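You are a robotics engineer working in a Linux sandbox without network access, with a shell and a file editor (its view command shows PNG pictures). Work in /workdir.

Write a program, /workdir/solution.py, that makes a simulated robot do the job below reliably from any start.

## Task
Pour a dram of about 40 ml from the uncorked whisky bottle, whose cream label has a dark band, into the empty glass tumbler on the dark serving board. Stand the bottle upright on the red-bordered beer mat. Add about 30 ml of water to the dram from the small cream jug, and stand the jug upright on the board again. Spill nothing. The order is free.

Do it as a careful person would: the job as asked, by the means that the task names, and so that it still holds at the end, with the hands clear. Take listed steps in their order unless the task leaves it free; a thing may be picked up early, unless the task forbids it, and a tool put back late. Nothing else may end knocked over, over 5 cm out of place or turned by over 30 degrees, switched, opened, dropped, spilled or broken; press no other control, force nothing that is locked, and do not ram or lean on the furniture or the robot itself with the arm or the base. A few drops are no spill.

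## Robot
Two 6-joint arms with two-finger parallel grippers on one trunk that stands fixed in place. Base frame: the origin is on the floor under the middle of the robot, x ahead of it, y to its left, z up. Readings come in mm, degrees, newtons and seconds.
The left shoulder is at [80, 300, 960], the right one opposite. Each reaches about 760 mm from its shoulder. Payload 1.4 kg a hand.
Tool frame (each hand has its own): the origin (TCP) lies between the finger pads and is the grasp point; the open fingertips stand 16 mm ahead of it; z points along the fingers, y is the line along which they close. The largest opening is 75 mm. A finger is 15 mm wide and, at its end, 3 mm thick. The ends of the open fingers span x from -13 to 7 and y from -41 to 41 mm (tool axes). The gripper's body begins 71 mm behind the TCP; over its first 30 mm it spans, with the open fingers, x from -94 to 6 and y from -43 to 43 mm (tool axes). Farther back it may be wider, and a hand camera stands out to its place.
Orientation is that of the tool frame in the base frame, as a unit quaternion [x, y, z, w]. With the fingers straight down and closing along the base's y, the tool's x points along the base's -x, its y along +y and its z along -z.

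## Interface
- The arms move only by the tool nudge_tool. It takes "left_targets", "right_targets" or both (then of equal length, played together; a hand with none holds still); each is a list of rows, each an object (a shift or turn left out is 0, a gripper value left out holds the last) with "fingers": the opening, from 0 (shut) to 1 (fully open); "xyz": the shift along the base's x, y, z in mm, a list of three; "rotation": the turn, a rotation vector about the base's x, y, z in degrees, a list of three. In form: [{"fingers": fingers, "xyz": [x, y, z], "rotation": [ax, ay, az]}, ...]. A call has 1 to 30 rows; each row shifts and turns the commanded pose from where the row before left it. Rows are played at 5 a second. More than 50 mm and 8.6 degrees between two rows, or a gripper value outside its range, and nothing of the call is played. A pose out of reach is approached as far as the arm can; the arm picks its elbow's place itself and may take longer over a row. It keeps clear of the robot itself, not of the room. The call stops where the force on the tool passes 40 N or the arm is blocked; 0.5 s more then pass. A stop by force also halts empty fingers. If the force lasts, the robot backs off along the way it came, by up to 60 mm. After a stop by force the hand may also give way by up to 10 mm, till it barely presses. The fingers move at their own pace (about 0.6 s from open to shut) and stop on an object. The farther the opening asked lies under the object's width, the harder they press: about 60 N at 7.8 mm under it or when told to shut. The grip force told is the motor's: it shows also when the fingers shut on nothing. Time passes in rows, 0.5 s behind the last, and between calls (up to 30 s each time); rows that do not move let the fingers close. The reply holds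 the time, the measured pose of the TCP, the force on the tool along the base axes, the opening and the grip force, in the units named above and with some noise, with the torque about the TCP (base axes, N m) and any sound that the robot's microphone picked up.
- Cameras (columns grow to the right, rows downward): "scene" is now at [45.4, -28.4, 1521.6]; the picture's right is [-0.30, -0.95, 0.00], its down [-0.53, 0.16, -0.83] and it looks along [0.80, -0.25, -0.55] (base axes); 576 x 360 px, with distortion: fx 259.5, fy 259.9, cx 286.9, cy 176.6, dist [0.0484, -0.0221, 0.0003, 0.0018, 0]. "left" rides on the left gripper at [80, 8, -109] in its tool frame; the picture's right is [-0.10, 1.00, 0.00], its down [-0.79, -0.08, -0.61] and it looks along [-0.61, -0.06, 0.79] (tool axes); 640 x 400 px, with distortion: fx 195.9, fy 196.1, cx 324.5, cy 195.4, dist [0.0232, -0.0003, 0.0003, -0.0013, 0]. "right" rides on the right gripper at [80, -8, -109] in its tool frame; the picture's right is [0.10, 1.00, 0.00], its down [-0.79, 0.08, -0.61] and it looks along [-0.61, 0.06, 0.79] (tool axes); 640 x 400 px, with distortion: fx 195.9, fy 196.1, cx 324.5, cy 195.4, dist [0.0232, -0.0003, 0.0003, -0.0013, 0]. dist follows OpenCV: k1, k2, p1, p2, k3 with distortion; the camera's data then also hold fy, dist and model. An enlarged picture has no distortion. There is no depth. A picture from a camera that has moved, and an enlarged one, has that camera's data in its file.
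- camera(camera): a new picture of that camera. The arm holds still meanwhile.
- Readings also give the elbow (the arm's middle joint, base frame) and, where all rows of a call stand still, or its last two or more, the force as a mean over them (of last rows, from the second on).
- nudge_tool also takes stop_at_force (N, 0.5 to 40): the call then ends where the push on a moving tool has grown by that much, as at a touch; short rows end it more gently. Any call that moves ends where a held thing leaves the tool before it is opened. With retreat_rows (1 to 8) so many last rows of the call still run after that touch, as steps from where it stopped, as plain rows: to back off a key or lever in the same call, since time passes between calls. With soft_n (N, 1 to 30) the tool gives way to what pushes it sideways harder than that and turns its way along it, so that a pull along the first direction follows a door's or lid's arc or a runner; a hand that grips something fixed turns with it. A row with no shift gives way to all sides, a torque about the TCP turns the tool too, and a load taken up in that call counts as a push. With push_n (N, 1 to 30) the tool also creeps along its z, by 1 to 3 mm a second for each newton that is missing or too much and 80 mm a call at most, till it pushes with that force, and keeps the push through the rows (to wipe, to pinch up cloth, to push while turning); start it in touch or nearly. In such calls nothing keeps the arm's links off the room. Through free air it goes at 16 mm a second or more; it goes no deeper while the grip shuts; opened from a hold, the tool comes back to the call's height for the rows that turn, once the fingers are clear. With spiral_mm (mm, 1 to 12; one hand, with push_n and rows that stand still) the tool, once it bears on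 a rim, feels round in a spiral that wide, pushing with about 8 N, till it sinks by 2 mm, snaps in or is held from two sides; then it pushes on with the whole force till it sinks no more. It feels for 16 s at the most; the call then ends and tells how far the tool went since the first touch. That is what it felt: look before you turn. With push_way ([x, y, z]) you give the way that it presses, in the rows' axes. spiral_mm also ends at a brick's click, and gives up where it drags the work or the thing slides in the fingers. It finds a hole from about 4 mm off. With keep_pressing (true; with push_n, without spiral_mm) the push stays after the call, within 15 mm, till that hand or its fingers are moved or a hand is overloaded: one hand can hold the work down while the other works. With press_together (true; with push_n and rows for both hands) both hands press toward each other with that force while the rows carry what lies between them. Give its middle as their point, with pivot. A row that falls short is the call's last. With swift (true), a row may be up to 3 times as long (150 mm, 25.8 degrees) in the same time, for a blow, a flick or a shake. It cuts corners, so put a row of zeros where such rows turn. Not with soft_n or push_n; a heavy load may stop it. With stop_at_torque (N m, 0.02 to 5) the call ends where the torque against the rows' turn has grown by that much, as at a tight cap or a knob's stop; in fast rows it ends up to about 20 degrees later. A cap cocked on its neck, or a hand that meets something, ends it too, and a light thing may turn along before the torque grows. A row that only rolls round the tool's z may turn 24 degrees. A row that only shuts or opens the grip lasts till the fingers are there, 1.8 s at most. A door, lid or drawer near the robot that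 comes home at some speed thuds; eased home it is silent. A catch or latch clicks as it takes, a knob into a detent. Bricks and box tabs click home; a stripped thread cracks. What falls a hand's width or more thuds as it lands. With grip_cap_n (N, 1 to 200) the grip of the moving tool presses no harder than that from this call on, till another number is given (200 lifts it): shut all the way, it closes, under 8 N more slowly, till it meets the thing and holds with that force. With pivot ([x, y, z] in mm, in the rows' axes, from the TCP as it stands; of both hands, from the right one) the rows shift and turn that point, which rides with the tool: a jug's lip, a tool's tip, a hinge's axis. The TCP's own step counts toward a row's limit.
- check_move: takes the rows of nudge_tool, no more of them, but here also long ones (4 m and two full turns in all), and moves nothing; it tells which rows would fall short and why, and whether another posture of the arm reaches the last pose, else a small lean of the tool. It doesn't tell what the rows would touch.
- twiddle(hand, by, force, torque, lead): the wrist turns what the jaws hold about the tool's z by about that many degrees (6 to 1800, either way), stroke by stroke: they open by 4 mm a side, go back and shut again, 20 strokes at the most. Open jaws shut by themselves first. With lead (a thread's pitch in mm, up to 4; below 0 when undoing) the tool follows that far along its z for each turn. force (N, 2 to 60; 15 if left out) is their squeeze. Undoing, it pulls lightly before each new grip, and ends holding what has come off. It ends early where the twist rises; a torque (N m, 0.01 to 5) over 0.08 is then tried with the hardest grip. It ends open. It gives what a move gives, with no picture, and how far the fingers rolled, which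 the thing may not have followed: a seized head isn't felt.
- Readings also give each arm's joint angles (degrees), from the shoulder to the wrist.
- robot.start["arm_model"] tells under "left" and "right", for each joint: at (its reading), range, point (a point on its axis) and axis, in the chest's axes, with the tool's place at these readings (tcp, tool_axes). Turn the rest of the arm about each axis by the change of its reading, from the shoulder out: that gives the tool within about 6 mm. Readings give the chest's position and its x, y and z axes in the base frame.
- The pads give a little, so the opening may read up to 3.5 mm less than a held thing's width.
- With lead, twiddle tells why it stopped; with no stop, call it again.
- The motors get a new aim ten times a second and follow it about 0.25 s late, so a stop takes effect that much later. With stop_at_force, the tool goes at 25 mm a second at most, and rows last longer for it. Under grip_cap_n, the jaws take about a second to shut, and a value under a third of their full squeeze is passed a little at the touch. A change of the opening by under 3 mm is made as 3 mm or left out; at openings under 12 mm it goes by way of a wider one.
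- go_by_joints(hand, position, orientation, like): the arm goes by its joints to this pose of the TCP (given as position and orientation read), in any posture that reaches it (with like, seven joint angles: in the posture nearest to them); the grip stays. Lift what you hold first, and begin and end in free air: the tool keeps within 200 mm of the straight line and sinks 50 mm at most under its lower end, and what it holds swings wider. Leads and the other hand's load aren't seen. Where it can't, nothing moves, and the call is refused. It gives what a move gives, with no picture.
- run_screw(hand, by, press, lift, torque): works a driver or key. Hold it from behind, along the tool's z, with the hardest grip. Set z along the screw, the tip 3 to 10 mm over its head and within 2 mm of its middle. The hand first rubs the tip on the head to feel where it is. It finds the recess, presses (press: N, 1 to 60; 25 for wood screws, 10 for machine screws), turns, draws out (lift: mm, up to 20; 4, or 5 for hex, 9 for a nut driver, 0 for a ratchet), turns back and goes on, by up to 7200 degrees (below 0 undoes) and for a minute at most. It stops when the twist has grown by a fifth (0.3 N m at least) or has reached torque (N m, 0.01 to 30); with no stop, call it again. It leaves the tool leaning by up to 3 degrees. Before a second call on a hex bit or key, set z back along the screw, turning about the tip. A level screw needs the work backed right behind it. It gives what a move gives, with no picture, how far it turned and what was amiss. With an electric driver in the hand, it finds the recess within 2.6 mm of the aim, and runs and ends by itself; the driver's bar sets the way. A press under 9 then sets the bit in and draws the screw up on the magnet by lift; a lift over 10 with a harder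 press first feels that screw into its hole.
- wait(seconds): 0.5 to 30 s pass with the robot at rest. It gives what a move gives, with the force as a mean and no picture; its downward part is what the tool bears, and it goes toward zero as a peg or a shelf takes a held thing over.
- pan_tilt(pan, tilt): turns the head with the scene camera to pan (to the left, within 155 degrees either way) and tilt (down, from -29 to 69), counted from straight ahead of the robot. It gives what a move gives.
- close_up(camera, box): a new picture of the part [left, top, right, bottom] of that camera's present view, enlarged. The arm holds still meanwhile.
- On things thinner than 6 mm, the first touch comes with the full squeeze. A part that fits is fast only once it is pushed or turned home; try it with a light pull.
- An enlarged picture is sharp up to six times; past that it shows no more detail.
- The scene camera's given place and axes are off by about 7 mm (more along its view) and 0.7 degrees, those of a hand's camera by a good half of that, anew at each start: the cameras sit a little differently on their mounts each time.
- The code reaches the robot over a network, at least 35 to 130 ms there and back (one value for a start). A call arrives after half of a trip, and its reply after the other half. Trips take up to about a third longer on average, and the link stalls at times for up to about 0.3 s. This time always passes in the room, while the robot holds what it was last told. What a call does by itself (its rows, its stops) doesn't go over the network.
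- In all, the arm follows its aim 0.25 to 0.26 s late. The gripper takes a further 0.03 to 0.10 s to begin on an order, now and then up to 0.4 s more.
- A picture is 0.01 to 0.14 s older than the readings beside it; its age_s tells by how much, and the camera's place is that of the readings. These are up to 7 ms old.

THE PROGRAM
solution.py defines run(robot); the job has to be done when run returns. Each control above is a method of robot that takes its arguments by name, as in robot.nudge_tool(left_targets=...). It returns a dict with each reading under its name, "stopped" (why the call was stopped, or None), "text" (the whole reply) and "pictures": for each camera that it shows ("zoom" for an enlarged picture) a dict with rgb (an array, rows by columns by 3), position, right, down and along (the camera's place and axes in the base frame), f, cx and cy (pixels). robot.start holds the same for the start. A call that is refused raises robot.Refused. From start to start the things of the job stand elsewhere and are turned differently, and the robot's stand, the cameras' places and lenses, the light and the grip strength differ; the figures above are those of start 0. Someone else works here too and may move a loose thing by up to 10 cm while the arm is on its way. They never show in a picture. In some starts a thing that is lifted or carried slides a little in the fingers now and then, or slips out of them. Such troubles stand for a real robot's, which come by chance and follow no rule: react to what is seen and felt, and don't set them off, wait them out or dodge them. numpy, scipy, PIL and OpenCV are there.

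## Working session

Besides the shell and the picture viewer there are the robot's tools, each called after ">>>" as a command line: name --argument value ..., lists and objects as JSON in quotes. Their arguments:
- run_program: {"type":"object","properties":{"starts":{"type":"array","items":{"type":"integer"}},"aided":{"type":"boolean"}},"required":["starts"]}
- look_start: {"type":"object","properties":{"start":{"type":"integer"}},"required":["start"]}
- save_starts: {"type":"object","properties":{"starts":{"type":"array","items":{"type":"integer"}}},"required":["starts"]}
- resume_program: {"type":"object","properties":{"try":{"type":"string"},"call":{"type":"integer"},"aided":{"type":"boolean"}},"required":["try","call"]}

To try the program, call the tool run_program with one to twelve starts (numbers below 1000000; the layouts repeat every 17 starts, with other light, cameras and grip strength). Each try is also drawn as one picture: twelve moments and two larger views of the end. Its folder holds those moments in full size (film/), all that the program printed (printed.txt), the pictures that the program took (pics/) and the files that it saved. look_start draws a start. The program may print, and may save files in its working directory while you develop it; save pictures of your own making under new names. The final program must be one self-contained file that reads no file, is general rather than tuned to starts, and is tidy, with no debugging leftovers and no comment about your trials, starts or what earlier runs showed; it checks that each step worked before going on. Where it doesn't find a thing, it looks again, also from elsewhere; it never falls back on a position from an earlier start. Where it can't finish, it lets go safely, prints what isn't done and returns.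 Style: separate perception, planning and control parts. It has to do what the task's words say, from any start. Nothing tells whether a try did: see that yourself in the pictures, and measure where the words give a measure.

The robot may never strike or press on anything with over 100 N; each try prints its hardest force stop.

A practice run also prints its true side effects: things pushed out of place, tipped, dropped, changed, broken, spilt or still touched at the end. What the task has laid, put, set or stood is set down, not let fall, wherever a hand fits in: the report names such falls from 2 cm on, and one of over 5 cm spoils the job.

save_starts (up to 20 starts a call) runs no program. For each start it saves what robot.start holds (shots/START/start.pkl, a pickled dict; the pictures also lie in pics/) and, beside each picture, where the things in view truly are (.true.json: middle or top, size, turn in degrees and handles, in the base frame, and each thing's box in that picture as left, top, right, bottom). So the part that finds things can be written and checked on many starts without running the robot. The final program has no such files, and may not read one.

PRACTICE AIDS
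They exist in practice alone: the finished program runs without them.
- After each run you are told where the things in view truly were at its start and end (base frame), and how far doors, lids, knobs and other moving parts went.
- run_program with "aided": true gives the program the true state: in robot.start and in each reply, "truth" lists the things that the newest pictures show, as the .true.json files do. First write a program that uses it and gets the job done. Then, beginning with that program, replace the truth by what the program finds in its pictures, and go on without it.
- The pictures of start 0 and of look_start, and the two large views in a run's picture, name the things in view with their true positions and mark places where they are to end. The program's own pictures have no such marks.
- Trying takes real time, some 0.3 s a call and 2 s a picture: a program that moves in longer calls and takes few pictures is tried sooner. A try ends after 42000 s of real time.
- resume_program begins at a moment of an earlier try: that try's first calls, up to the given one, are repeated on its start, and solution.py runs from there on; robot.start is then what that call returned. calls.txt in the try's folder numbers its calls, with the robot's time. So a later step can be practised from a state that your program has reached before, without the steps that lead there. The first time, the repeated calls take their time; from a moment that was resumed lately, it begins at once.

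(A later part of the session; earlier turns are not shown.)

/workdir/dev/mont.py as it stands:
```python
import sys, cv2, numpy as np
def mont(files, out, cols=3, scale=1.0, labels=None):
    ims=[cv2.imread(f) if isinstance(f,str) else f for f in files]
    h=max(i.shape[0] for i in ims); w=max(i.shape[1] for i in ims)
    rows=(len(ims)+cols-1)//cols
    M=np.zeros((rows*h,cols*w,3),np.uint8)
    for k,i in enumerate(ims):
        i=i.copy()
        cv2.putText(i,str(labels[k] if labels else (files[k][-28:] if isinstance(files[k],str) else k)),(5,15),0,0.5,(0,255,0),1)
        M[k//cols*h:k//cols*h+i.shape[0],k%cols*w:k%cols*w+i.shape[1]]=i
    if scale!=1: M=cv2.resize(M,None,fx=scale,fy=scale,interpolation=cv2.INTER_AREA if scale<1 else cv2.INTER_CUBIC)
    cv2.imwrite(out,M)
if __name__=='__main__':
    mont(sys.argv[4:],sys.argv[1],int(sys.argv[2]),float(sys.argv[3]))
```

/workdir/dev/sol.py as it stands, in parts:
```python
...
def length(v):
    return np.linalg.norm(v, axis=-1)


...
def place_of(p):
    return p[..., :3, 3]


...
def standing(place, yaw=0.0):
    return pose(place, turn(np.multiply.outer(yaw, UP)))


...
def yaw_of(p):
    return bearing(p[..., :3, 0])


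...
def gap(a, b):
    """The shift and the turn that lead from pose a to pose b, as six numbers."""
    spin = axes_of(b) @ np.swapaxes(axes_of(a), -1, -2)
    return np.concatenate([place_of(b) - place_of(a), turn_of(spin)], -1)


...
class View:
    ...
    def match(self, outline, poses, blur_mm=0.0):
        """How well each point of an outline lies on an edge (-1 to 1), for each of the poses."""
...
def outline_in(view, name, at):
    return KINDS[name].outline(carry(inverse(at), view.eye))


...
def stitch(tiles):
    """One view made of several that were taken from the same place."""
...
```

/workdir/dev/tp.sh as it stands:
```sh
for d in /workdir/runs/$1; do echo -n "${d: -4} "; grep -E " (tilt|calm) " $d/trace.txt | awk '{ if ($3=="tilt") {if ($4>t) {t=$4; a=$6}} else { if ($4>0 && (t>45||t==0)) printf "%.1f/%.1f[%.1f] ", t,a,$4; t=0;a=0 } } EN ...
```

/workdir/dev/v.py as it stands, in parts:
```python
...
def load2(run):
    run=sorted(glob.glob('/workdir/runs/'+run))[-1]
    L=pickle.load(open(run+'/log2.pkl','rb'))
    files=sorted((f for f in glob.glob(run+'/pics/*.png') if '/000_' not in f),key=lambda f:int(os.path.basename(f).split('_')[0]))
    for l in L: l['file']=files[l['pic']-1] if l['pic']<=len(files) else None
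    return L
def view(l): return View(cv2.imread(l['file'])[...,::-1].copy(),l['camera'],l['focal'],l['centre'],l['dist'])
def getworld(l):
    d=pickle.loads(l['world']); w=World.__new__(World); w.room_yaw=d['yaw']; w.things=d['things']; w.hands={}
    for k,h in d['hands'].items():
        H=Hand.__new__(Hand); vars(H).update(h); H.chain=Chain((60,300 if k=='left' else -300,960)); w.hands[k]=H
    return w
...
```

>>> run_program --starts '[422,414,420,417,418,408,424,411,413,421,410,416]'

```text
start 422: the program ran to its end; ended at 704 s after 515 calls; force stops 0; side effects: none; picture: runs/026_start422/film.png
truly, at the start (base frame, mm): 
truly, at the end (base frame, mm): whisky bottle middle [713.0, 294.0, 1042.0], turned 58.0 degrees; medium tumbler middle [691.0, -15.0, 975.0], turned 75.0 degrees; beer mat middle [715.0, 293.0, 904.0], turned 49.0 degrees; water jug middle [613.0, -170.0, 974.0], turned -132.0 degrees; serving board top [686.0, -161.0, 931.0], turned -85.0 degrees; cork stopper middle [593.0, 349.0, 919.0], turned -85.0 degrees; glass jar middle [646.0, -291.0, 1006.0], turned -85.0 degrees
truly, parts that move: top bar drawer slides from 0 (shut) to 415 (open) mm: 0 at the start, 0 to 0 on the way, 0 at the end
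The tumbler holds 38 ml after pouring from the bottle.
213  267.9 STOPPED stopped in row 6 (right hand): the held thing left the tool; the commanded pose is now the measured one
213 Looking again, as the jug slipped out of the fingers.
The tumbler holds 69 ml after pouring from the jug.
The dram is poured and watered; the bottle and the jug are put away.

start 414: the program ran to its end; ended at 607 s after 342 calls; force stops 0; side effects: none; picture: runs/026_start414/film.png
truly, at the start (base frame, mm): 
truly, at the end (base frame, mm): whisky bottle middle [711.0, 224.0, 1042.0], turned -48.0 degrees; medium tumbler middle [692.0, 26.0, 975.0], turned -152.0 degrees; beer mat middle [707.0, 222.0, 904.0], turned -136.0 degrees; water jug middle [588.0, -15.0, 974.0], turned 66.0 degrees; serving board top [644.0, -122.0, 931.0], turned -86.0 degrees; cork stopper middle [559.0, 389.0, 919.0], turned -86.0 degrees; glass jar middle [602.0, -252.0, 1006.0], turned -86.0 degrees
truly, parts that move: top bar drawer slides from 0 (shut) to 415 (open) mm: 0 at the start, 0 to 0 on the way, 0 at the end
 25   34.6 STOPPED stopped in row 1 (left hand): the held thing left the tool; the commanded pose is now the measured one
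25 Looking again, as the bottle slipped out of the fingers.
The tumbler holds 38 ml after pouring from the bottle.
278 Looking again, as the right hand does not get to its aim.
288 Looking again, as there is no free way to bring the jug to the tumbler.
294 Looking again, as there is no free way to bring the jug to the tumbler.
300 Looking again, as there is no free way to bring the jug to the tumbler.
306 Looking again, as there is no free way to bring the jug to the tumbler.
312 Looking again, as there is no free way to bring the jug to the tumbler.
318 Looking again, as there is no free way to bring the jug to the tumbler.
324 Looking again, as there is no free way to bring the jug to the tumbler.
330 Looking again, as there is no free way to bring the jug to the tumbler.
336 Looking again, as there is no free way to bring the jug to the tumbler.
342 Looking again, as there is no free way to bring the jug to the tumbler.
Not done: add the water.

start 420: the program ran to its end; ended at 650 s after 523 calls; force stops 0; side effects: none; picture: runs/026_start420/film.png
truly, at the start (base frame, mm): whisky bottle middle [532.0, 109.0, 1040.0], turned -105.0 degrees; medium tumbler middle [679.0, -30.0, 975.0], turned -2.0 degrees; beer mat middle [641.0, 142.0, 904.0], turned 105.0 degrees; water jug middle [563.0, -63.0, 974.0], turned -72.0 degrees; serving board top [610.0, -177.0, 931.0], turned -86.0 degrees; glass jar middle [569.0, -307.0, 1006.0], turned -86.0 degrees; serving board middle [610.0, -177.0, 917.0], turned -86.0 degrees; top bar drawer middle [661.0, 488.0, 752.0], slid to 0.0 (shut 0.0, open 415.0); pint glass middle [716.0, 117.0, 713.0], turned -86.0 degrees; dasher bottle middle [655.0, -111.0, 978.0], turned -86.0 degrees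; second bar drawer middle [661.0, 488.0, 615.0], slid to 0.0 (shut 0.0, open 415.0); dasher top middle [655.0, -111.0, 1034.0], turned -86.0 degrees
truly, at the end (base frame, mm): whisky bottle middle [638.0, 140.0, 1042.0], turned -86.0 degrees; medium tumbler middle [682.0, -28.0, 975.0], turned -7.0 degrees; beer mat middle [641.0, 142.0, 904.0], turned 105.0 degrees; water jug middle [537.0, -164.0, 974.0], turned -130.0 degrees; serving board top [610.0, -177.0, 931.0], turned -86.0 degrees; cork stopper middle [523.0, 333.0, 919.0], turned -86.0 degrees; glass jar middle [569.0, -307.0, 1006.0], turned -86.0 degrees; serving board middle [610.0, -177.0, 917.0], turned -86.0 degrees; dasher top middle [655.0, -111.0, 1034.0], turned -86.0 degrees
truly, parts that move: top bar drawer slides from 0 (shut) to 415 (open) mm: 0 at the start, 0 to 0 on the way, 0 at the end; second bar drawer slides from 0 (shut) to 415 (open) mm: 0 at the start, 0 to 0 on the way, 0 at the end
The tumbler holds 40 ml after pouring from the bottle.
The tumbler holds 70 ml after pouring from the jug.
The dram is poured and watered; the bottle and the jug are put away.

start 417: the program ran to its end; ended at 471 s after 388 calls; force stops 0; side effects: none; picture: runs/026_start417/film.png
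truly, at the start (base frame, mm): whisky bottle middle [505.0, 135.0, 1040.0], turned 164.0 degrees; medium tumbler middle [572.0, 8.0, 975.0], turned 166.0 degrees; beer mat middle [645.0, 279.0, 904.0], turned -36.0 degrees; water jug middle [538.0, -122.0, 974.0], turned -86.0 degrees; glass jar middle [563.0, -264.0, 1006.0], turned -86.0 degrees; serving board middle [604.0, -134.0, 917.0], turned -86.0 degrees; top bar drawer middle [658.0, 531.0, 752.0], slid to 0.0 (shut 0.0, open 415.0); pint glass middle [711.0, 160.0, 713.0], turned -86.0 degrees; dasher bottle middle [650.0, -68.0, 978.0], turned -86.0 degrees; second bar drawer middle [658.0, 531.0, 615.0], slid to 0.0 (shut 0.0, open 415.0); dasher top middle [650.0, -68.0, 1034.0], turned -86.0 degrees
truly, at the end (base frame, mm): whisky bottle middle [643.0, 278.0, 1042.0], turned 169.0 degrees; medium tumbler middle [543.0, -8.0, 975.0], turned 167.0 degrees; beer mat middle [645.0, 279.0, 904.0], turned -36.0 degrees; water jug middle [527.0, -122.0, 974.0], turned -130.0 degrees; serving board top [604.0, -134.0, 931.0], turned -86.0 degrees; cork stopper middle [520.0, 377.0, 919.0], turned -86.0 degrees; glass jar middle [563.0, -264.0, 1006.0], turned -86.0 degrees; serving board middle [604.0, -134.0, 917.0], turned -86.0 degrees
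truly, parts that move: top bar drawer slides from 0 (shut) to 415 (open) mm: 0 at the start, 0 to 0 on the way, 0 at the end; second bar drawer slides from 0 (shut) to 415 (open) mm: 0 at the start, 0 to 0 on the way, 0 at the end
The tumbler holds 41 ml after pouring from the bottle.
The tumbler holds 78 ml after pouring from the jug.
The dram is poured and watered; the bottle and the jug are put away.

start 418: the program ran to its end; ended at 330 s after 307 calls; force stops 0; side effects: none; picture: runs/026_start418/film.png
truly, at the start (base frame, mm): 
truly, at the end (base frame, mm): whisky bottle middle [764.0, 99.0, 1042.0], turned 127.0 degrees; medium tumbler middle [615.0, -113.0, 975.0], turned -30.0 degrees; beer mat middle [761.0, 103.0, 904.0], turned 14.0 degrees; water jug middle [572.0, -273.0, 974.0], turned -142.0 degrees; serving board top [627.0, -266.0, 931.0], turned -96.0 degrees; glass jar middle [563.0, -386.0, 1006.0], turned -96.0 degrees; cork stopper middle [635.0, 252.0, 919.0], turned -96.0 degrees; serving board middle [627.0, -266.0, 917.0], turned -96.0 degrees; dasher top middle [684.0, -209.0, 1034.0], turned -96.0 degrees
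truly, parts that move: top bar drawer slides from 0 (shut) to 415 (open) mm: 0 at the start, 0 to 0 on the way, 0 at the end
The tumbler holds 41 ml after pouring from the bottle.
The tumbler holds 69 ml after pouring from the jug.
The dram is poured and watered; the bottle and the jug are put away.

start 408: the program ran to its end; ended at 558 s after 432 calls; force stops 0; side effects: none; picture: runs/026_start408/film.png
truly, at the start (base frame, mm): 
truly, at the end (base frame, mm): whisky bottle middle [685.0, 163.0, 1042.0], turned -11.0 degrees; medium tumbler middle [563.0, -149.0, 975.0], turned -11.0 degrees; beer mat middle [685.0, 162.0, 904.0], turned -155.0 degrees; water jug middle [543.0, -273.0, 974.0], turned 157.0 degrees; serving board top [596.0, -264.0, 931.0], turned -95.0 degrees; glass jar middle [536.0, -387.0, 1006.0], turned -95.0 degrees; cork stopper middle [589.0, 253.0, 919.0], turned -95.0 degrees; serving board middle [596.0, -264.0, 917.0], turned -95.0 degrees; dasher top middle [652.0, -205.0, 1034.0], turned -95.0 degrees; dasher bottle middle [652.0, -205.0, 978.0], turned -95.0 degrees
truly, parts that move: top bar drawer slides from 0 (shut) to 415 (open) mm: 0 at the start, 0 to 0 on the way, 0 at the end
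The tumbler holds 44 ml after pouring from the bottle.
The tumbler holds 77 ml after pouring from the jug.
The dram is poured and watered; the bottle and the jug are put away.

start 424: the program ran to its end; ended at 577 s after 434 calls; force stops 0; side effects: none; picture: runs/026_start424/film.png
truly, at the start (base frame, mm): 
truly, at the end (base frame, mm): whisky bottle middle [602.0, 261.0, 1042.0], turned 75.0 degrees; medium tumbler middle [570.0, -17.0, 975.0], turned -9.0 degrees; beer mat middle [604.0, 261.0, 904.0], turned -57.0 degrees; water jug middle [589.0, -167.0, 974.0], turned -142.0 degrees; serving board top [629.0, -154.0, 931.0], turned -87.0 degrees; cork stopper middle [554.0, 358.0, 919.0], turned -87.0 degrees; glass jar middle [585.0, -283.0, 1006.0], turned -87.0 degrees; serving board middle [629.0, -154.0, 917.0], turned -87.0 degrees
truly, parts that move: top bar drawer slides from 0 (shut) to 415 (open) mm: 0 at the start, 0 to 0 on the way, 0 at the end
The tumbler holds 42 ml after pouring from the bottle.
The tumbler holds 73 ml after pouring from the jug.
The dram is poured and watered; the bottle and the jug are put away.

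start 411: the program ran to its end; ended at 431 s after 380 calls; force stops 0; side effects: none; picture: runs/026_start411/film.png
truly, at the start (base frame, mm): 
truly, at the end (base frame, mm): whisky bottle middle [707.0, 138.0, 1042.0], turned 153.0 degrees; medium tumbler middle [647.0, -161.0, 975.0], turned -166.0 degrees; beer mat middle [703.0, 138.0, 904.0], turned -177.0 degrees; water jug middle [528.0, -302.0, 974.0], turned -138.0 degrees; serving board top [588.0, -301.0, 931.0], turned -97.0 degrees; glass jar middle [523.0, -421.0, 1006.0], turned -97.0 degrees; serving board middle [588.0, -301.0, 917.0], turned -97.0 degrees; dasher top middle [645.0, -244.0, 1034.0], turned -97.0 degrees; cork stopper middle [600.0, 217.0, 919.0], turned -97.0 degrees; dasher bottle middle [645.0, -244.0, 978.0], turned -97.0 degrees
truly, parts that move: top bar drawer slides from 0 (shut) to 415 (open) mm: 0 at the start, 0 to 0 on the way, 0 at the end
The tumbler holds 39 ml after pouring from the bottle.
The tumbler holds 70 ml after pouring from the jug.
The dram is poured and watered; the bottle and the jug are put away.

start 413: the program ran to its end; ended at 497 s after 390 calls; force stops 0; side effects: none; picture: runs/026_start413/film.png
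truly, at the start (base frame, mm): 
truly, at the end (base frame, mm): whisky bottle middle [561.0, 213.0, 1042.0], turned 45.0 degrees; medium tumbler middle [590.0, -41.0, 975.0], turned 161.0 degrees; beer mat middle [563.0, 214.0, 904.0], turned -1.0 degrees; water jug middle [581.0, -148.0, 974.0], turned -137.0 degrees; serving board top [659.0, -167.0, 931.0], turned -90.0 degrees; glass jar middle [609.0, -294.0, 1006.0], turned -90.0 degrees; cork stopper middle [608.0, 348.0, 919.0], turned -90.0 degrees
truly, parts that move: top bar drawer slides from 0 (shut) to 415 (open) mm: 0 at the start, 0 to 0 on the way, 0 at the end
The tumbler holds 44 ml after pouring from the bottle.
The tumbler holds 74 ml after pouring from the jug.
The dram is poured and watered; the bottle and the jug are put away.

start 421: the program ran to its end; ended at 475 s after 392 calls; force stops 0; side effects: none; picture: runs/026_start421/film.png
truly, at the start (base frame, mm): 
truly, at the end (base frame, mm): whisky bottle middle [641.0, 213.0, 1042.0], turned -68.0 degrees; medium tumbler middle [544.0, -2.0, 975.0], turned 98.0 degrees; beer mat middle [640.0, 211.0, 904.0], turned 156.0 degrees; water jug middle [547.0, -123.0, 974.0], turned -134.0 degrees; cork stopper middle [522.0, 403.0, 919.0], turned -85.0 degrees; glass jar middle [577.0, -236.0, 1006.0], turned -85.0 degrees; serving board middle [616.0, -106.0, 917.0], turned -85.0 degrees
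The tumbler holds 38 ml after pouring from the bottle.
The tumbler holds 69 ml after pouring from the jug.
The dram is poured and watered; the bottle and the jug are put away.

start 410: the program ran to its end; ended at 400 s after 346 calls; force stops 0; side effects: none; picture: runs/026_start410/film.png
truly, at the start (base frame, mm): whisky bottle middle [628.0, 171.0, 1040.0], turned 38.0 degrees; medium tumbler middle [543.0, -18.0, 975.0], turned -69.0 degrees; beer mat middle [505.0, 265.0, 904.0], turned -165.0 degrees; water jug middle [567.0, -167.0, 974.0], turned -97.0 degrees; cork stopper middle [513.0, 357.0, 919.0], turned -84.0 degrees; glass jar middle [579.0, -282.0, 1006.0], turned -84.0 degrees; serving board middle [616.0, -151.0, 917.0], turned -84.0 degrees; top bar drawer middle [646.0, 516.0, 752.0], slid to 0.0 (shut 0.0, open 415.0); dasher bottle middle [659.0, -83.0, 978.0], turned -84.0 degrees; dasher top middle [659.0, -83.0, 1034.0], turned -84.0 degrees
truly, at the end (base frame, mm): whisky bottle middle [500.0, 262.0, 1042.0], turned 42.0 degrees; medium tumbler middle [543.0, -18.0, 975.0], turned -69.0 degrees; beer mat middle [505.0, 265.0, 904.0], turned -165.0 degrees; water jug middle [557.0, -167.0, 974.0], turned -138.0 degrees; cork stopper middle [513.0, 357.0, 919.0], turned -84.0 degrees; glass jar middle [579.0, -282.0, 1006.0], turned -84.0 degrees; serving board middle [616.0, -151.0, 917.0], turned -84.0 degrees
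truly, parts that move: top bar drawer slides from 0 (shut) to 415 (open) mm: 0 at the start, 0 to 0 on the way, 0 at the end
The tumbler holds 42 ml after pouring from the bottle.
The tumbler holds 74 ml after pouring from the jug.
The dram is poured and watered; the bottle and the jug are put away.

start 416: the program ran to its end; ended at 508 s after 401 calls; force stops 0; side effects: none; picture: runs/026_start416/film.png
truly, at the start (base frame, mm): 
truly, at the end (base frame, mm): whisky bottle middle [617.0, 234.0, 1042.0], turned -66.0 degrees; medium tumbler middle [556.0, -50.0, 975.0], turned 6.0 degrees; beer mat middle [626.0, 235.0, 904.0], turned 154.0 degrees; water jug middle [526.0, -218.0, 974.0], turned -168.0 degrees; serving board top [608.0, -185.0, 931.0], turned -86.0 degrees; cork stopper middle [523.0, 326.0, 919.0], turned -86.0 degrees; glass jar middle [567.0, -314.0, 1006.0], turned -86.0 degrees; serving board middle [608.0, -185.0, 917.0], turned -86.0 degrees; dasher top middle [654.0, -118.0, 1034.0], turned -86.0 degrees; dasher bottle middle [654.0, -118.0, 978.0], turned -86.0 degrees
truly, parts that move: top bar drawer slides from 0 (shut) to 415 (open) mm: 0 at the start, 0 to 0 on the way, 0 at the end; second bar drawer slides from 0 (shut) to 415 (open) mm: 0 at the start, 0 to 0 on the way, 0 at the end
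The tumbler holds 40 ml after pouring from the bottle.
The tumbler holds 72 ml after pouring from the jug.
The dram is poured and watered; the bottle and the jug are put away.
```

```bash
cd /workdir && bash dev/tp.sh '026_*' | cut -c1-330; grep -E "take |TROUBLE|STOPPED|SOUND|stand " runs/026_start414/trace.txt | cut -c1-170 | head -20; awk '$1>=255 && $1<=290' runs/026_start414/trace.txt | grep -E "follow|fit|grip|search|route" | sed -E 's/ +/ /g' | cut -c1-170
```

```text
t408 95.2/95.2[10.7] 97.1/97.0[32.0] 97.7/97.9[44.5] 68.0/68.0[46.6] [46.6] 49.4/49.2[48.3] 57.0/56.9[71.0] 57.6/57.5[76.8] 
t410 95.0/95.2[14.2] 96.6/96.7[33.9] 96.8/96.8[42.4] 68.0/68.2[41.6] [41.6] 49.4/49.5[41.6] 57.8/57.5[52.3] 62.8/62.6[73.6] 
t411 95.3/95.8[8.4] 97.7/98.1[28.2] 98.9/99.1[38.8] 68.0/68.0[38.1] [38.1] 49.4/49.5[38.1] 57.8/57.7[49.5] 62.6/62.3[69.5] 
t413 95.2/95.3[18.6] 96.4/96.5[36.0] 96.5/96.6[43.8] 68.0/68.1[43.1] [43.1] 49.2/49.0[43.8] 57.0/56.7[53.0] 62.2/61.7[64.8] 64.1/63.6[73.9] 
t414 94.6/94.8[9.3] 96.6/97.0[28.2] 97.3/97.4[38.1] 
t416 98.4/98.7[31.7] 98.9/99.0[40.2] 68.0/67.7[41.6] [41.6] 49.4/49.3[41.6] 57.8/57.3[43.8] 65.5/65.0[66.7] 66.0/65.7[72.4] 
t417 99.0/99.1[33.1] 99.2/99.4[41.2] 68.0/68.3[47.3] [47.3] 49.3/49.7[47.3] 57.8/57.8[60.9] 61.8/61.6[78.2] 
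t418 95.0/95.3[11.4] 96.8/97.1[30.3] 97.5/97.4[41.2] 68.0/68.3[39.5] [39.5] 49.4/49.5[39.5] 57.8/57.5[48.0] 63.5/63.1[68.8] 
t420 95.2/95.8[10.5] 97.2/97.7[26.8] 98.6/98.7[36.7] 98.9/98.8[40.2] 68.0/68.2[40.2] [40.2] 49.4/49.3[40.2] 57.8/57.7[61.6] 59.3/59.1[69.5] 
t421 98.6/98.6[29.6] 99.3/99.2[38.1] 68.0/68.1[38.1] [38.1] 49.4/48.9[38.1] 57.8/57.3[44.0] 64.3/63.9[68.8] 
t422 98.4/98.6[31.0] 99.0/98.9[38.1] 68.0/68.5[38.1] [38.1] 49.4/48.9[38.1] 57.2/56.9[38.1] 65.6/65.4[56.6] 68.0/68.0[68.8] 
t424 98.5/98.7[35.3] 98.5/98.5[41.6] 68.0/67.9[43.8] [43.8] 49.6/49.5[43.8] 57.2/57.7[68.1] 57.8/57.7[73.4] 
 10   10.4 take bottle left [ 535.3  196.2 1040.7] h-14 p4 d -90  dt 1.57
 25   34.6 STOPPED stopped in row 1 (left hand): the held thing left the tool; the commanded pose is now the measured one
 25   34.6 TROUBLE pick_up/grip/follow the bottle slipped out of the fingers
 35   44.4 take bottle left [ 532.6  194.4 1040.7] h-14 p4 d -90  dt 1.44
191  204.8 stand [710.8 222.3 905. ] y-100 l0.0 dt 0.01
212  232.0 take jug right [ 574.  -150.5  998.4] h-0 p20 d -137 MOVE [580.5 -31.1 931. ] y-58 l0.0 dt 22.84
234  281.8 stand [580.5 -31.1 931. ] y-64 l0.0 dt 0.01
255  311.6 take jug right [ 581.8  -32.3 1001.6] h23 p40 d 151 MOVE [584.3 -95.  931. ] y137 l0.0 dt 22.51
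278  370.1 TROUBLE pick_up/settle the right hand does not get to its aim
288  380.3 TROUBLE plan_serving there is no free way to bring the jug to the tumbler
294  380.3 TROUBLE plan_serving there is no free way to bring the jug to the tumbler
300  380.3 TROUBLE plan_serving there is no free way to bring the jug to the tumbler
306  380.3 TROUBLE plan_serving there is no free way to bring the jug to the tumbler
312  380.3 TROUBLE plan_serving there is no free way to bring the jug to the tumbler
318  380.3 TROUBLE plan_serving there is no free way to bring the jug to the tumbler
324  380.3 TROUBLE plan_serving there is no free way to bring the jug to the tumbler
330  380.3 TROUBLE plan_serving there is no free way to bring the jug to the tumbler
336  380.3 TROUBLE plan_serving there is no free way to bring the jug to the tumbler
342  380.3 TROUBLE plan_serving there is no free way to bring the jug to the tumbler
255 311.6 route right [ 522. -57. 1056.] [ 522. -57. 1056.] dt 0.14
256 342.5 follow right 14 [ 469.1 -128.9 1061.5] miss [ 1.9 0.3 -0.3 0.6 0.4 0.1] bias [-0. 0.6 -0.3 0.7 0.1 0.2] w 0.00 o 74.90
259 342.5 fit jug [-0.8 0. 0. 0. 0. 0.3] score 0.59 [('r', 0.55, 1.0), ('s', 0.64, 1.0)] dt 0.20
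260 345.5 follow right 6 [ 521.7 -57.4 1056.2] miss [-1.3 0.8 4.1 0.6 -0.6 0.1] bias [0. 0. 0.1 0.2 0.3 0.3] w 0.00 o 74.90
261 346.8 follow right 2 [ 521.7 -57.4 1056.2] miss [-0.8 0.3 -0.1 -0.1 0.2 0.1] bias [-0. 0.1 -0. 0.5 0.4 0.3] w 0.00 o 74.90
263 346.8 fit jug [ 0.1 0.7 0. 0. 0. -7.9] score 0.65 [('r', 0.65, 1.0)] dt 0.09
264 349.7 follow right 7 [ 547.6 -40.2 1030.5] miss [ 0.4 -1.1 -1.3 0.1 -0. 0.1] bias [-0.2 -0.1 0.4 0.1 0.6 0.2] w 0.00 o 74.90
265 350.9 follow right 1 [ 547.6 -40.2 1030.5] miss [-0.1 0.1 0.9 0.1 0.1 -0.1] bias [-0.2 0. 0.1 0.4 0.6 0.3] w 0.00 o 74.90
267 350.9 fit jug [-0.4 -0.2 0. 0. 0. -6.4] score 0.62 [('r', 0.62, 1.0)] dt 0.09
268 353.9 follow right 8 [ 580.5 -31.1 1001.6] miss [ 1.6 7.8 17.8 2.3 -2.1 0.6] bias [ 0.1 -0.7 -0.6 -0.4 1.3 0.7] w 0.00 o 74.90
269 355.5 follow right 3 [ 580.5 -31.1 1001.6] miss [ 3.6 8.4 16.2 2.4 -2.5 0.5] bias [ 0.3 -1.4 -1. -2. 1.8 1.1] w 0.00 o 74.90
270 357.1 follow right 3 [ 580.5 -31.1 1001.6] miss [ 3.6 7.9 15.2 2.3 -2.5 0.5] bias [ 0.6 -2.1 -1.2 -3. 2.2 1.4] w 0.00 o 74.90
271 358.6 follow right 3 [ 580.5 -31.1 1001.6] miss [ 3.8 7.8 14.5 2.2 -2.4 0.4] bias [ 0.8 -2.6 -1.5 -3. 2.6 1.7] w 0.00 o 74.90
272 360.2 follow right 3 [ 580.5 -31.1 1001.6] miss [ 5.8 9.2 14.3 2.4 -2.6 0.5] bias [ 1. -2.9 -2.1 -3. 3. 2. ] w 0.00 o 74.90
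273 361.7 follow right 3 [ 580.5 -31.1 1001.6] miss [ 7. 9.1 13.9 2.6 -2.8 0.5] bias [ 1.2 -3. -2.5 -3. 3. 2.3] w 0.00 o 74.90
274 363.3 follow right 3 [ 580.5 -31.1 1001.6] miss [ 8.4 10. 13.6 2.7 -3.1 0.5] bias [ 1.3 -3. -2.8 -3. 3. 2.6] w 0.00 o 74.90
275 365.1 follow right 4 [ 580.5 -31.1 1001.6] miss [10.8 8.3 13.7 2.8 -3.6 0.4] bias [ 1.3 -3. -2.7 -3. 3. 2.6] w 0.00 o 74.90
276 366.9 follow right 4 [ 580.5 -31.1 1001.6] miss [10.8 6.9 8.1 1.9 -2.9 0.5] bias [ 1.2 -2.7 -3. -3. 3. 2.3] w 0.00 o 74.90
277 368.5 follow right 3 [ 580.5 -31.1 1001.6] miss [ 9.8 6.9 7.5 2. -3. 0.6] bias [ 1.2 -2.8 -2.4 -3. 3. 2.1] w 0.00 o 74.90
278 370.1 follow right 3 [ 580.5 -31.1 1001.6] miss [ -2.4 -6.7 -29.1 -3. 3.3 -0.6] bias [ 1.1 -0.9 -2.1 -1.9 2.3 1.8] w 0.00 o 74.90
279 370.9 follow right 1 [578.1 -37.8 972.5] miss [-0.7 1.2 -0. 0.3 0.1 0.2] bias [-0.2 0.3 -0.4 0.5 0.4 0.5] w 0.00 o 74.90
281 375.2 follow right 12 [ 515.8 -42.7 1031. ] miss [-1.3 -0.5 -7.4 -0.5 0.7 -0. ] bias [-0.2 0.5 0.4 0.3 0.3 0.6] w 0.00 o 74.90
281 375.2 route right [ 500. -43. 1024.] [ 300. -360. 1080.] dt 0.15
282 380.3 follow right 20 [ 300. -360. 1080.] miss [ 0.6 -2. -1. -1.1 0.1 0. ] bias [ 0.2 0.4 0.6 -0.2 -0.5 0.5] w 0.00 o 74.90
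286 380.3 search board [ 644.4 -123.2 903. ] y4 l0.0 0.70 1.00 dt 1.00
286 380.3 search jug [584.9 -30.5 931. ] y-116 l0.0 0.81 1.00 dt 0.42
286 380.3 search bottle [717.1 225.3 903. ] y4 l0.0 0.59 1.00 dt 0.59
286 380.3 search jar [ 605.1 -253.9 931. ] y4 l0.0 0.66 1.00 dt 0.34
286 380.3 search tumbler [696.9 23.3 931. ] y4 l0.0 0.51 0.88 dt 0.33
286 380.3 search dasher [549.1 25.8 931. ] y4 l0.0 0.63 1.00 dt 0.22
286 380.3 search mat [710. 222.2 903. ] y44 l0.0 0.89 0.71 dt 0.89
```

```bash
cd /workdir && grep -E "search (dasher|jug)" runs/026_start414/trace.txt | head -10; cd dev && python3 v.py 026_start414 3 0.8 257-267 283-286 && cp m1.png ../m1.png
```

```text
  8   10.4 search jug [ 578.7 -150.8  931. ] y-137 l0.0 0.82 1.00 dt 0.15
  8   10.4 search dasher [692.9 -56.3 931. ] y4 l0.0 0.67 1.00 dt 0.20
 33   44.4 search jug [ 578.4 -150.7  931. ] y-137 l0.0 0.81 1.00 dt 0.14
 33   44.4 search dasher [693.3 -56.6 931. ] y4 l0.0 0.64 1.00 dt 0.20
210  232.0 search jug [ 577.8 -150.5  931. ] y-137 l0.0 0.81 1.00 dt 0.13
210  232.0 search dasher [691.9 -56.1 931. ] y4 l0.0 0.64 1.00 dt 0.24
253  311.6 search jug [584.7 -31.2 931. ] y174 l0.0 0.73 1.00 dt 0.37
253  311.6 search dasher [692.9 -56.3 931. ] y4 l0.0 0.56 0.62 dt 0.14
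286  380.3 search jug [584.9 -30.5 931. ] y-116 l0.0 0.81 1.00 dt 0.42
286  380.3 search dasher [549.1  25.8 931. ] y4 l0.0 0.63 1.00 dt 0.22
```

View /workdir/m1.png

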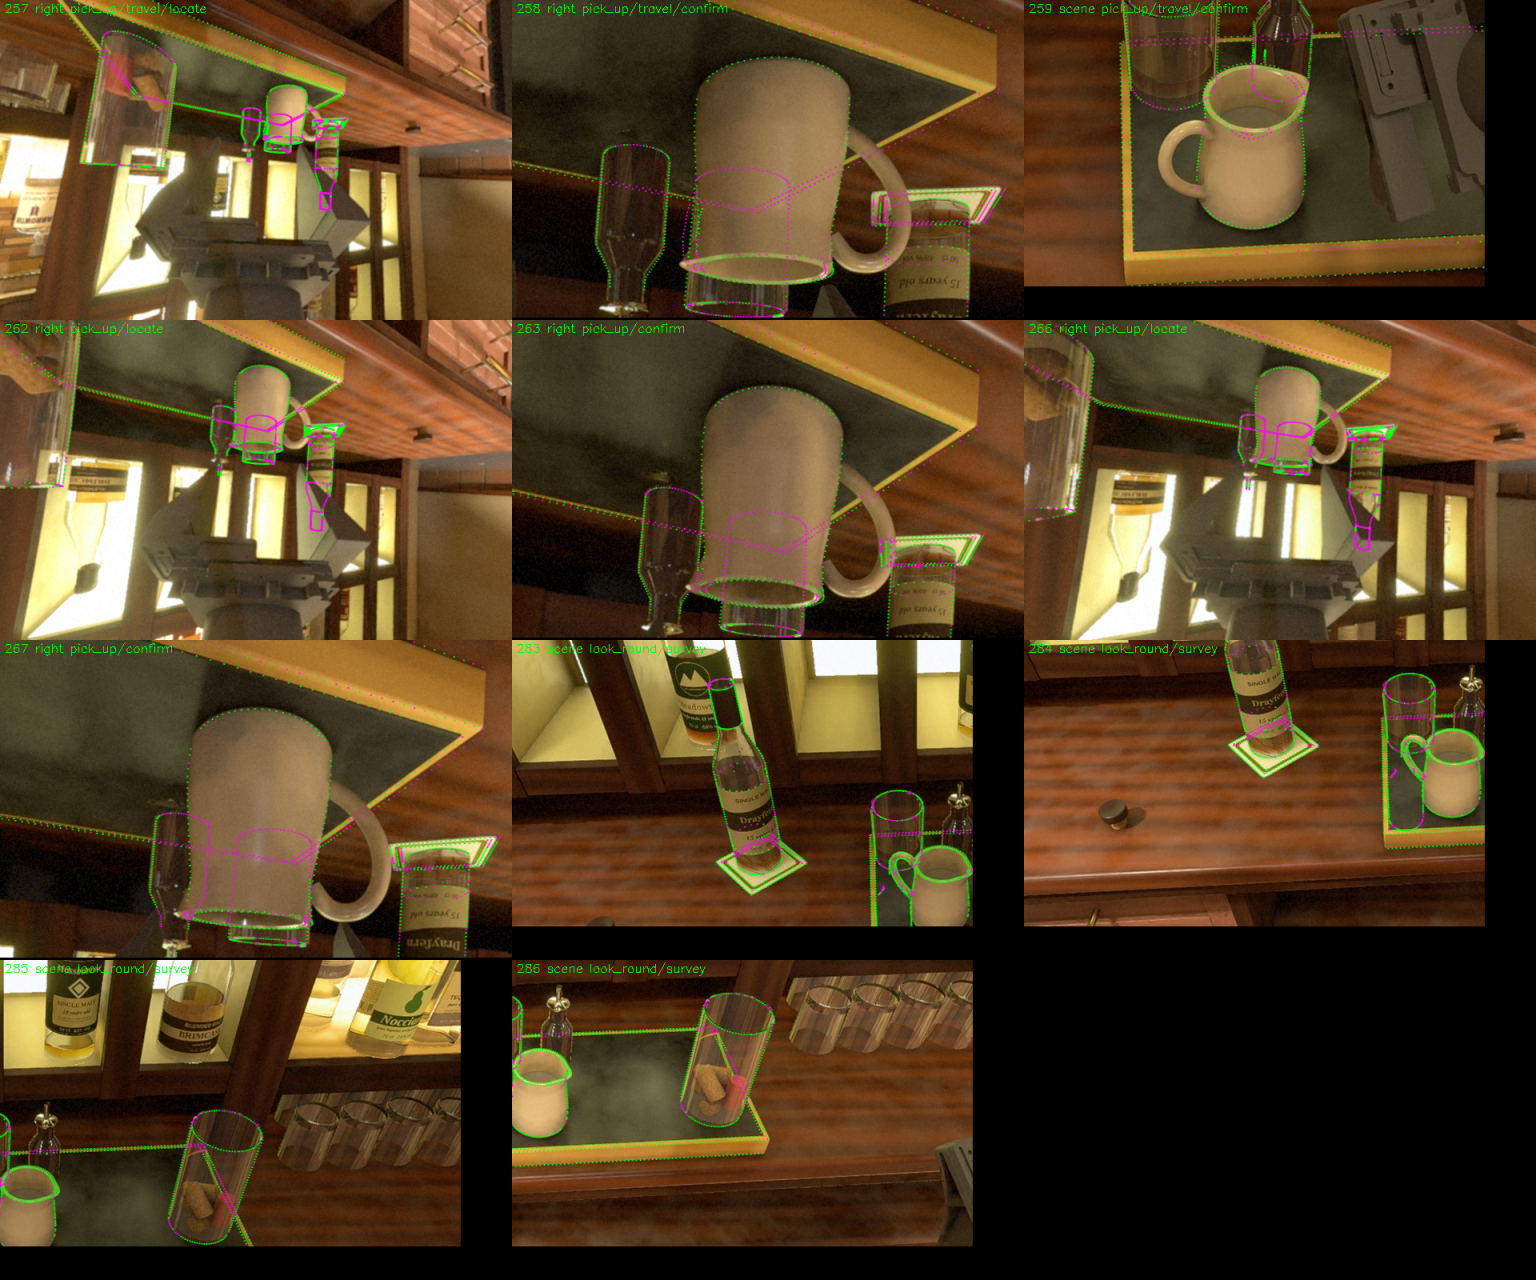

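```bash
cd /workdir/dev && cat tools.py | head -30; cat > sv.py <<'E'
from tools import *
from v import load2,getworld,view
def surveys(pat):
    for run in sorted(glob.glob('/workdir/runs/'+pat)):
        try: L=load2(os.path.basename(run))
        except Exception as e: continue
        S=[l for l in L if l['tag'].endswith('survey') and l['file']]
        for k in range(0,len(S)-3,4):
            yield os.path.basename(run),S[k:k+4]
def pano(T):
    v=stitch([view(l) for l in T]); w=getworld(T[0])
    for h in w.hands.values():
        if len(h.error)<10: h.error=np.r_[h.error,.1]
    v.screens=partial(w.obstacles,'furniture','scene'); return v,w
if __name__=='__main__':
  out=[]
  for pat in sys.argv[1:]:
    last=None
    for run,T in surveys(pat):
        th=T[0]['things']; w=getworld(T[0])
        if 'jug' not in th or any(h.held=='jug' for h in w.hands.values()): continue
        if last is not None and last[0]==run and length(gap(last[1],th['jug']))<4: continue
        last=(run,th['jug'])
        v,w=pano(T); w.things={'board':th['board']}
        yaws=yaw_of(th['jug'])+np.arange(0,360,3.); S=[];M=[]
        for y in yaws:
            at=standing(place_of(th['jug']),y); m=v.match(outline_in(v,'jug',at),at,0.7)[0]; S.append(m.sum()); M.append(m.mean())
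        S=np.array(S);M=np.array(M); far=np.abs((yaws-yaws[0]+180)%360-180)>20
        out.append((S[~far].max()-S[far].max(),M[~far].max()-M[far].max(),run,T[0]['n'],round(yaws[0]),round((yaws[far][S[far].argmax()]+180)%360-180)))
  out.sort(); print(len(out),np.percentile([o[0] for o in out],[5,25,50,75]).round(),np.percentile([o[1] for o in out],[0,2,5,25,50,75]).round(3))
  for o in out[:10]: print('%.1f %.3f'%o[:2],*o[2:])
E
time python3 sv.py '02[0-6]_*'
```

```text
import sys,glob,pickle,os,time,types
import numpy as np, cv2
np.set_printoptions(precision=2,suppress=True,linewidth=200)
src=''.join(open(f).read() for f in sorted(glob.glob('/workdir/src/*.py')))
if open('/workdir/dev/sol.py').read()!=src: open('/workdir/dev/sol.py','w').write(src)
import sol
from sol import *
from mont import mont
def load(run):
    run=glob.glob('/workdir/runs/'+run)[0]
    L=pickle.load(open(run+'/log.pkl','rb'))
    files=sorted((f for f in glob.glob(run+'/pics/*.png') if '/000_' not in f),key=lambda f:int(os.path.basename(f).split('_')[0])); k=0
    for l in L:
        l['views']={}
        for c,p in l['pics'].items():
            if l['n']==0: f=f'{run}/pics/000_{c}.png'
            else:
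                if k>=len(files): continue
                f=files[k]; k+=1
            l['file']=f
            l['views'][c]=l['view']=View.of(dict(p,rgb=cv2.imread(f)[...,::-1].copy()))
    return L
NAMES={'serving board':'board','beer mat':'mat','whisky bottle':'bottle','medium tumbler':'tumbler','water jug':'jug','glass jar':'jar','dasher bottle':'dasher'}
def truth(T):
    out={}
    for k,t in T.items():
        if k not in NAMES: continue
        n=NAMES[k]; p=np.r_[t['centre'][:2],(903 if n in('board','mat','bottle') else 931)]; y=t['yaw']
        if n=='board': y+=90
        if n=='jug': y+=180; p+=16*compass(y)
188 [13. 59. 66. 72.] [-0.11  0.06  0.09  0.17  0.2   0.21]
-63.5 -0.049 026_start414 250 174 -63
-61.1 -0.062 024_start212 276 149 17
-35.5 -0.113 020_start58 402 -1 -52
-6.5 0.143 020_start67 5 -174 -45
-3.8 0.153 025_start322 5 -174 -45
-1.3 0.160 024_start220 5 -174 -45
0.3 0.162 026_start424 5 -175 -46
8.9 0.173 024_start210 226 -169 -34
9.8 0.164 024_start210 267 140 14
11.4 0.141 025_start312 225 -164 -35
real	0m39.239s
user	0m36.835s
sys	0m1.448s
```

```bash
cd /workdir/dev && cat > t17.py <<'E'
from sv import *
out=[]; last=None
FIX={('026_start414',250):-63,('024_start212',276):17,('020_start58',402):-52}
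for run,T in surveys('02[0-6]_*'):
    th=T[0]['things']; w=getworld(T[0])
    if 'jug' not in th or any(h.held=='jug' for h in w.hands.values()): continue
    if last is not None and last[0]==run and length(gap(last[1],th['jug']))<4: continue
    last=(run,th['jug'])
    v,w=pano(T)
    yaws=FIX.get((run,T[0]['n']),yaw_of(th['jug']))+np.arange(1.5,360,3.); S=[];N=[]
    for y in yaws:
        at=standing(place_of(th['jug']),y); o=outline_in(v,'jug',at); S.append([v.match(o,at,b)[0].sum() for b in(0.5,1.0,1.75)]); N.append(len(o))
    out.append((np.array(S),np.array(N),run,T[0]['n']))
far=np.abs((np.arange(1.5,360,3.)+180)%360-180)>20
for b in range(3):
  for p in(1,.75,.5,.25):
    m=[]
    for S,N,r,n in out:
        s=S[:,b]/N**p; m.append((1-s[far].max()/s[~far].max(),r[4:],n))
    m.sort(); print(b,p,[(round(a,2),r[5:],n) for a,r,n in m[:5]])
E
python3 t17.py | sed 's/np.float64//g'; grep -E "take |TROUBLE|fit jug" ../runs/024_start212/trace.txt | awk '$1>=276 && $1<=310' | cut -c1-150
```

```text
0 1 [((0.03), '317', 225), ((0.03), '306', 316), ((0.04), '306', 434), ((0.06), '62', 474), ((0.06), '408', 309)]
0 0.75 [((0.04), '306', 316), ((0.05), '306', 434), ((0.06), '408', 309), ((0.07), '317', 225), ((0.1), '62', 474)]
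0 0.5 [((0.04), '306', 316), ((0.05), '306', 434), ((0.06), '67', 5), ((0.06), '408', 309), ((0.07), '322', 5)]
0 0.25 [((0.01), '67', 5), ((0.01), '322', 5), ((0.02), '220', 5), ((0.03), '424', 5), ((0.04), '306', 316)]
1 1 [((0.03), '317', 225), ((0.04), '306', 316), ((0.04), '306', 434), ((0.06), '62', 474), ((0.06), '408', 309)]
1 0.75 [((0.04), '306', 316), ((0.05), '306', 434), ((0.06), '408', 309), ((0.07), '317', 225), ((0.1), '62', 474)]
1 0.5 [((0.04), '306', 316), ((0.05), '306', 434), ((0.06), '67', 5), ((0.06), '408', 309), ((0.06), '322', 5)]
1 0.25 [((0.0), '67', 5), ((0.01), '322', 5), ((0.02), '220', 5), ((0.03), '424', 5), ((0.04), '306', 316)]
2 1 [((-0.03), '220', 319), ((-0.02), '416', 396), ((-0.01), '416', 268), ((-0.0), '212', 276), ((0.0), '212', 323)]
2 0.75 [((0.0), '220', 319), ((0.01), '416', 396), ((0.03), '212', 323), ((0.04), '212', 276), ((0.04), '67', 382)]
2 0.5 [((0.03), '220', 319), ((0.04), '416', 396), ((0.05), '67', 5), ((0.05), '306', 316), ((0.05), '322', 5)]
2 0.25 [((-0.01), '67', 5), ((-0.01), '322', 5), ((0.0), '220', 5), ((0.0), '424', 5), ((0.05), '306', 316)]
281  363.6 take jug right [ 558.9 -162.4 1001.6] h13 p40 d 137 MOVE [ 555.8 -159.   931. ] y101 l0.0 dt 34.28
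285  400.9 fit jug [-1.3  0.4  0.   0.   0.  -6.2] score 0.45 [('r', 0.4, 1.0), ('s', 0.52, 1.0)] dt 0.21
288  403.8 fit jug [-0.1 -0.1  0.   0.   0.   8.8] score 0.61 [('r', 0.61, 1.0)] dt 0.11
291  406.8 fit jug [ 0.7 -0.2  0.   0.   0.   6.7] score 0.63 [('r', 0.63, 1.0)] dt 0.10
304  422.0 fit jug [ 0.3 -0.4  3.1  3.8 -3.7 -8.4] score 0.47 [('s', 0.42, 0.2), ('l', 0.23, 0.34), ('r', 0.57, 0.64)] dt 0.27
304  422.0 fit jug [ 3.1  0.9  3.7  2.5 -3.5  0.9] score 0.50 [('s', 0.18, 0.2), ('l', 0.55, 0.27), ('r', 0.61, 0.67)] dt 0.13
304  422.0 fit jug [ 0.1 -0.7 15.4  0.7 -0.9  0.2] score 0.46 [('s', 0.28, 0.21), ('l', 0.36, 0.3), ('r', 0.58, 0.69)] dt 0.14
310  429.6 fit jug [-7.2  2.7  2.1  1.9  4.1  4.8] score 0.49 [('s', 0.58, 0.19), ('l', 0.55, 0.73), ('r', 0.37, 0.66)] dt 0.30
310  429.6 fit jug [ 1.1 -0.6  0.8  0.3  3.1 -0.4] score 0.48 [('s', 0.26, 0.17), ('l', 0.72, 0.65), ('r', 0.29, 0.71)] dt 0.15
310  429.6 fit jug [ 1.6 -0.8 14.8  0.6  2.7  2.4] score 0.47 [('s', 0.3, 0.15), ('l', 0.71, 0.65), ('r', 0.31, 0.7)] dt 0.15
```

```bash
cd /workdir/dev && cat > t18.py <<'E'
from sv import *
out={2:[],1:[]}
Y=np.arange(0,360,4.); far=np.abs((Y+180)%360-180)>20
for run in sorted(glob.glob('/workdir/runs/02[0-6]_*')):
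    try: L=load2(os.path.basename(run))
    except Exception: continue
    for i,l in enumerate(L):
        if not l['file'] or l['cam']=='scene' or not(l['tag'].endswith('pick_up/travel/confirm') or l['tag'].endswith('pick_up/confirm')): continue
        w=getworld(l)
        if 'jug' not in w.things or np.allclose(w.things['jug'],l['things']['jug']): continue
        for h in w.hands.values():
            if len(h.error)<10: h.error=np.r_[h.error,.1]
        ls=[l]+([L[i+1]] if L[i+1]['cam']=='scene' and L[i+1]['tag']==l['tag'] else [])
        V=[view(x) for x in ls]; at0=l['things']['jug']; s=[]
        for y in Y:
            at=at0@standing((0,0,0),y); m=np.hstack([v.match(outline_in(v,'jug',at),at,1.0)[0] for v in V]); s.append(m.sum()/len(m)**.75)
        s=np.array(s); out[len(V)].append((round(float(1-s[far].max()/s[~far].max()),2),run[-12:],l['n'],int(Y[far][s[far].argmax()])))
for k in out: o=sorted(out[k]); print(k,len(o),np.percentile([x[0] for x in o],[10,50]),o[:12])
E
time python3 t18.py
```

```text
2 141 [0.07 0.15] [(-0.18, '024_start212', 284, 232), (-0.11, '026_start414', 258, 120), (-0.09, '025_start322', 323, 192), (-0.05, '026_start424', 322, 192), (-0.02, '024_start215', 291, 184), (0.01, '/020_start67', 390, 180), (0.01, '024_start212', 331, 180), (0.01, '024_start215', 266, 172), (0.01, '024_start220', 327, 196), (0.01, '025_start317', 274, 184), (0.03, '/020_start67', 255, 304), (0.03, '025_start317', 233, 200)]
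1 282 [0.   0.07] [(-0.1, '026_start414', 263, 128), (-0.09, '026_start414', 267, 132), (-0.08, '/020_start54', 271, 156), (-0.07, '025_start318', 472, 208), (-0.06, '024_start208', 202, 156), (-0.06, '025_start307', 246, 204), (-0.04, '/022_start95', 63, 156), (-0.04, '024_start215', 193, 128), (-0.04, '025_start309', 226, 160), (-0.04, '026_start411', 235, 156), (-0.03, '/020_start62', 442, 192), (-0.03, '/020_start65', 219, 180)]
real	0m49.756s
user	0m47.406s
sys	0m0.692s
```

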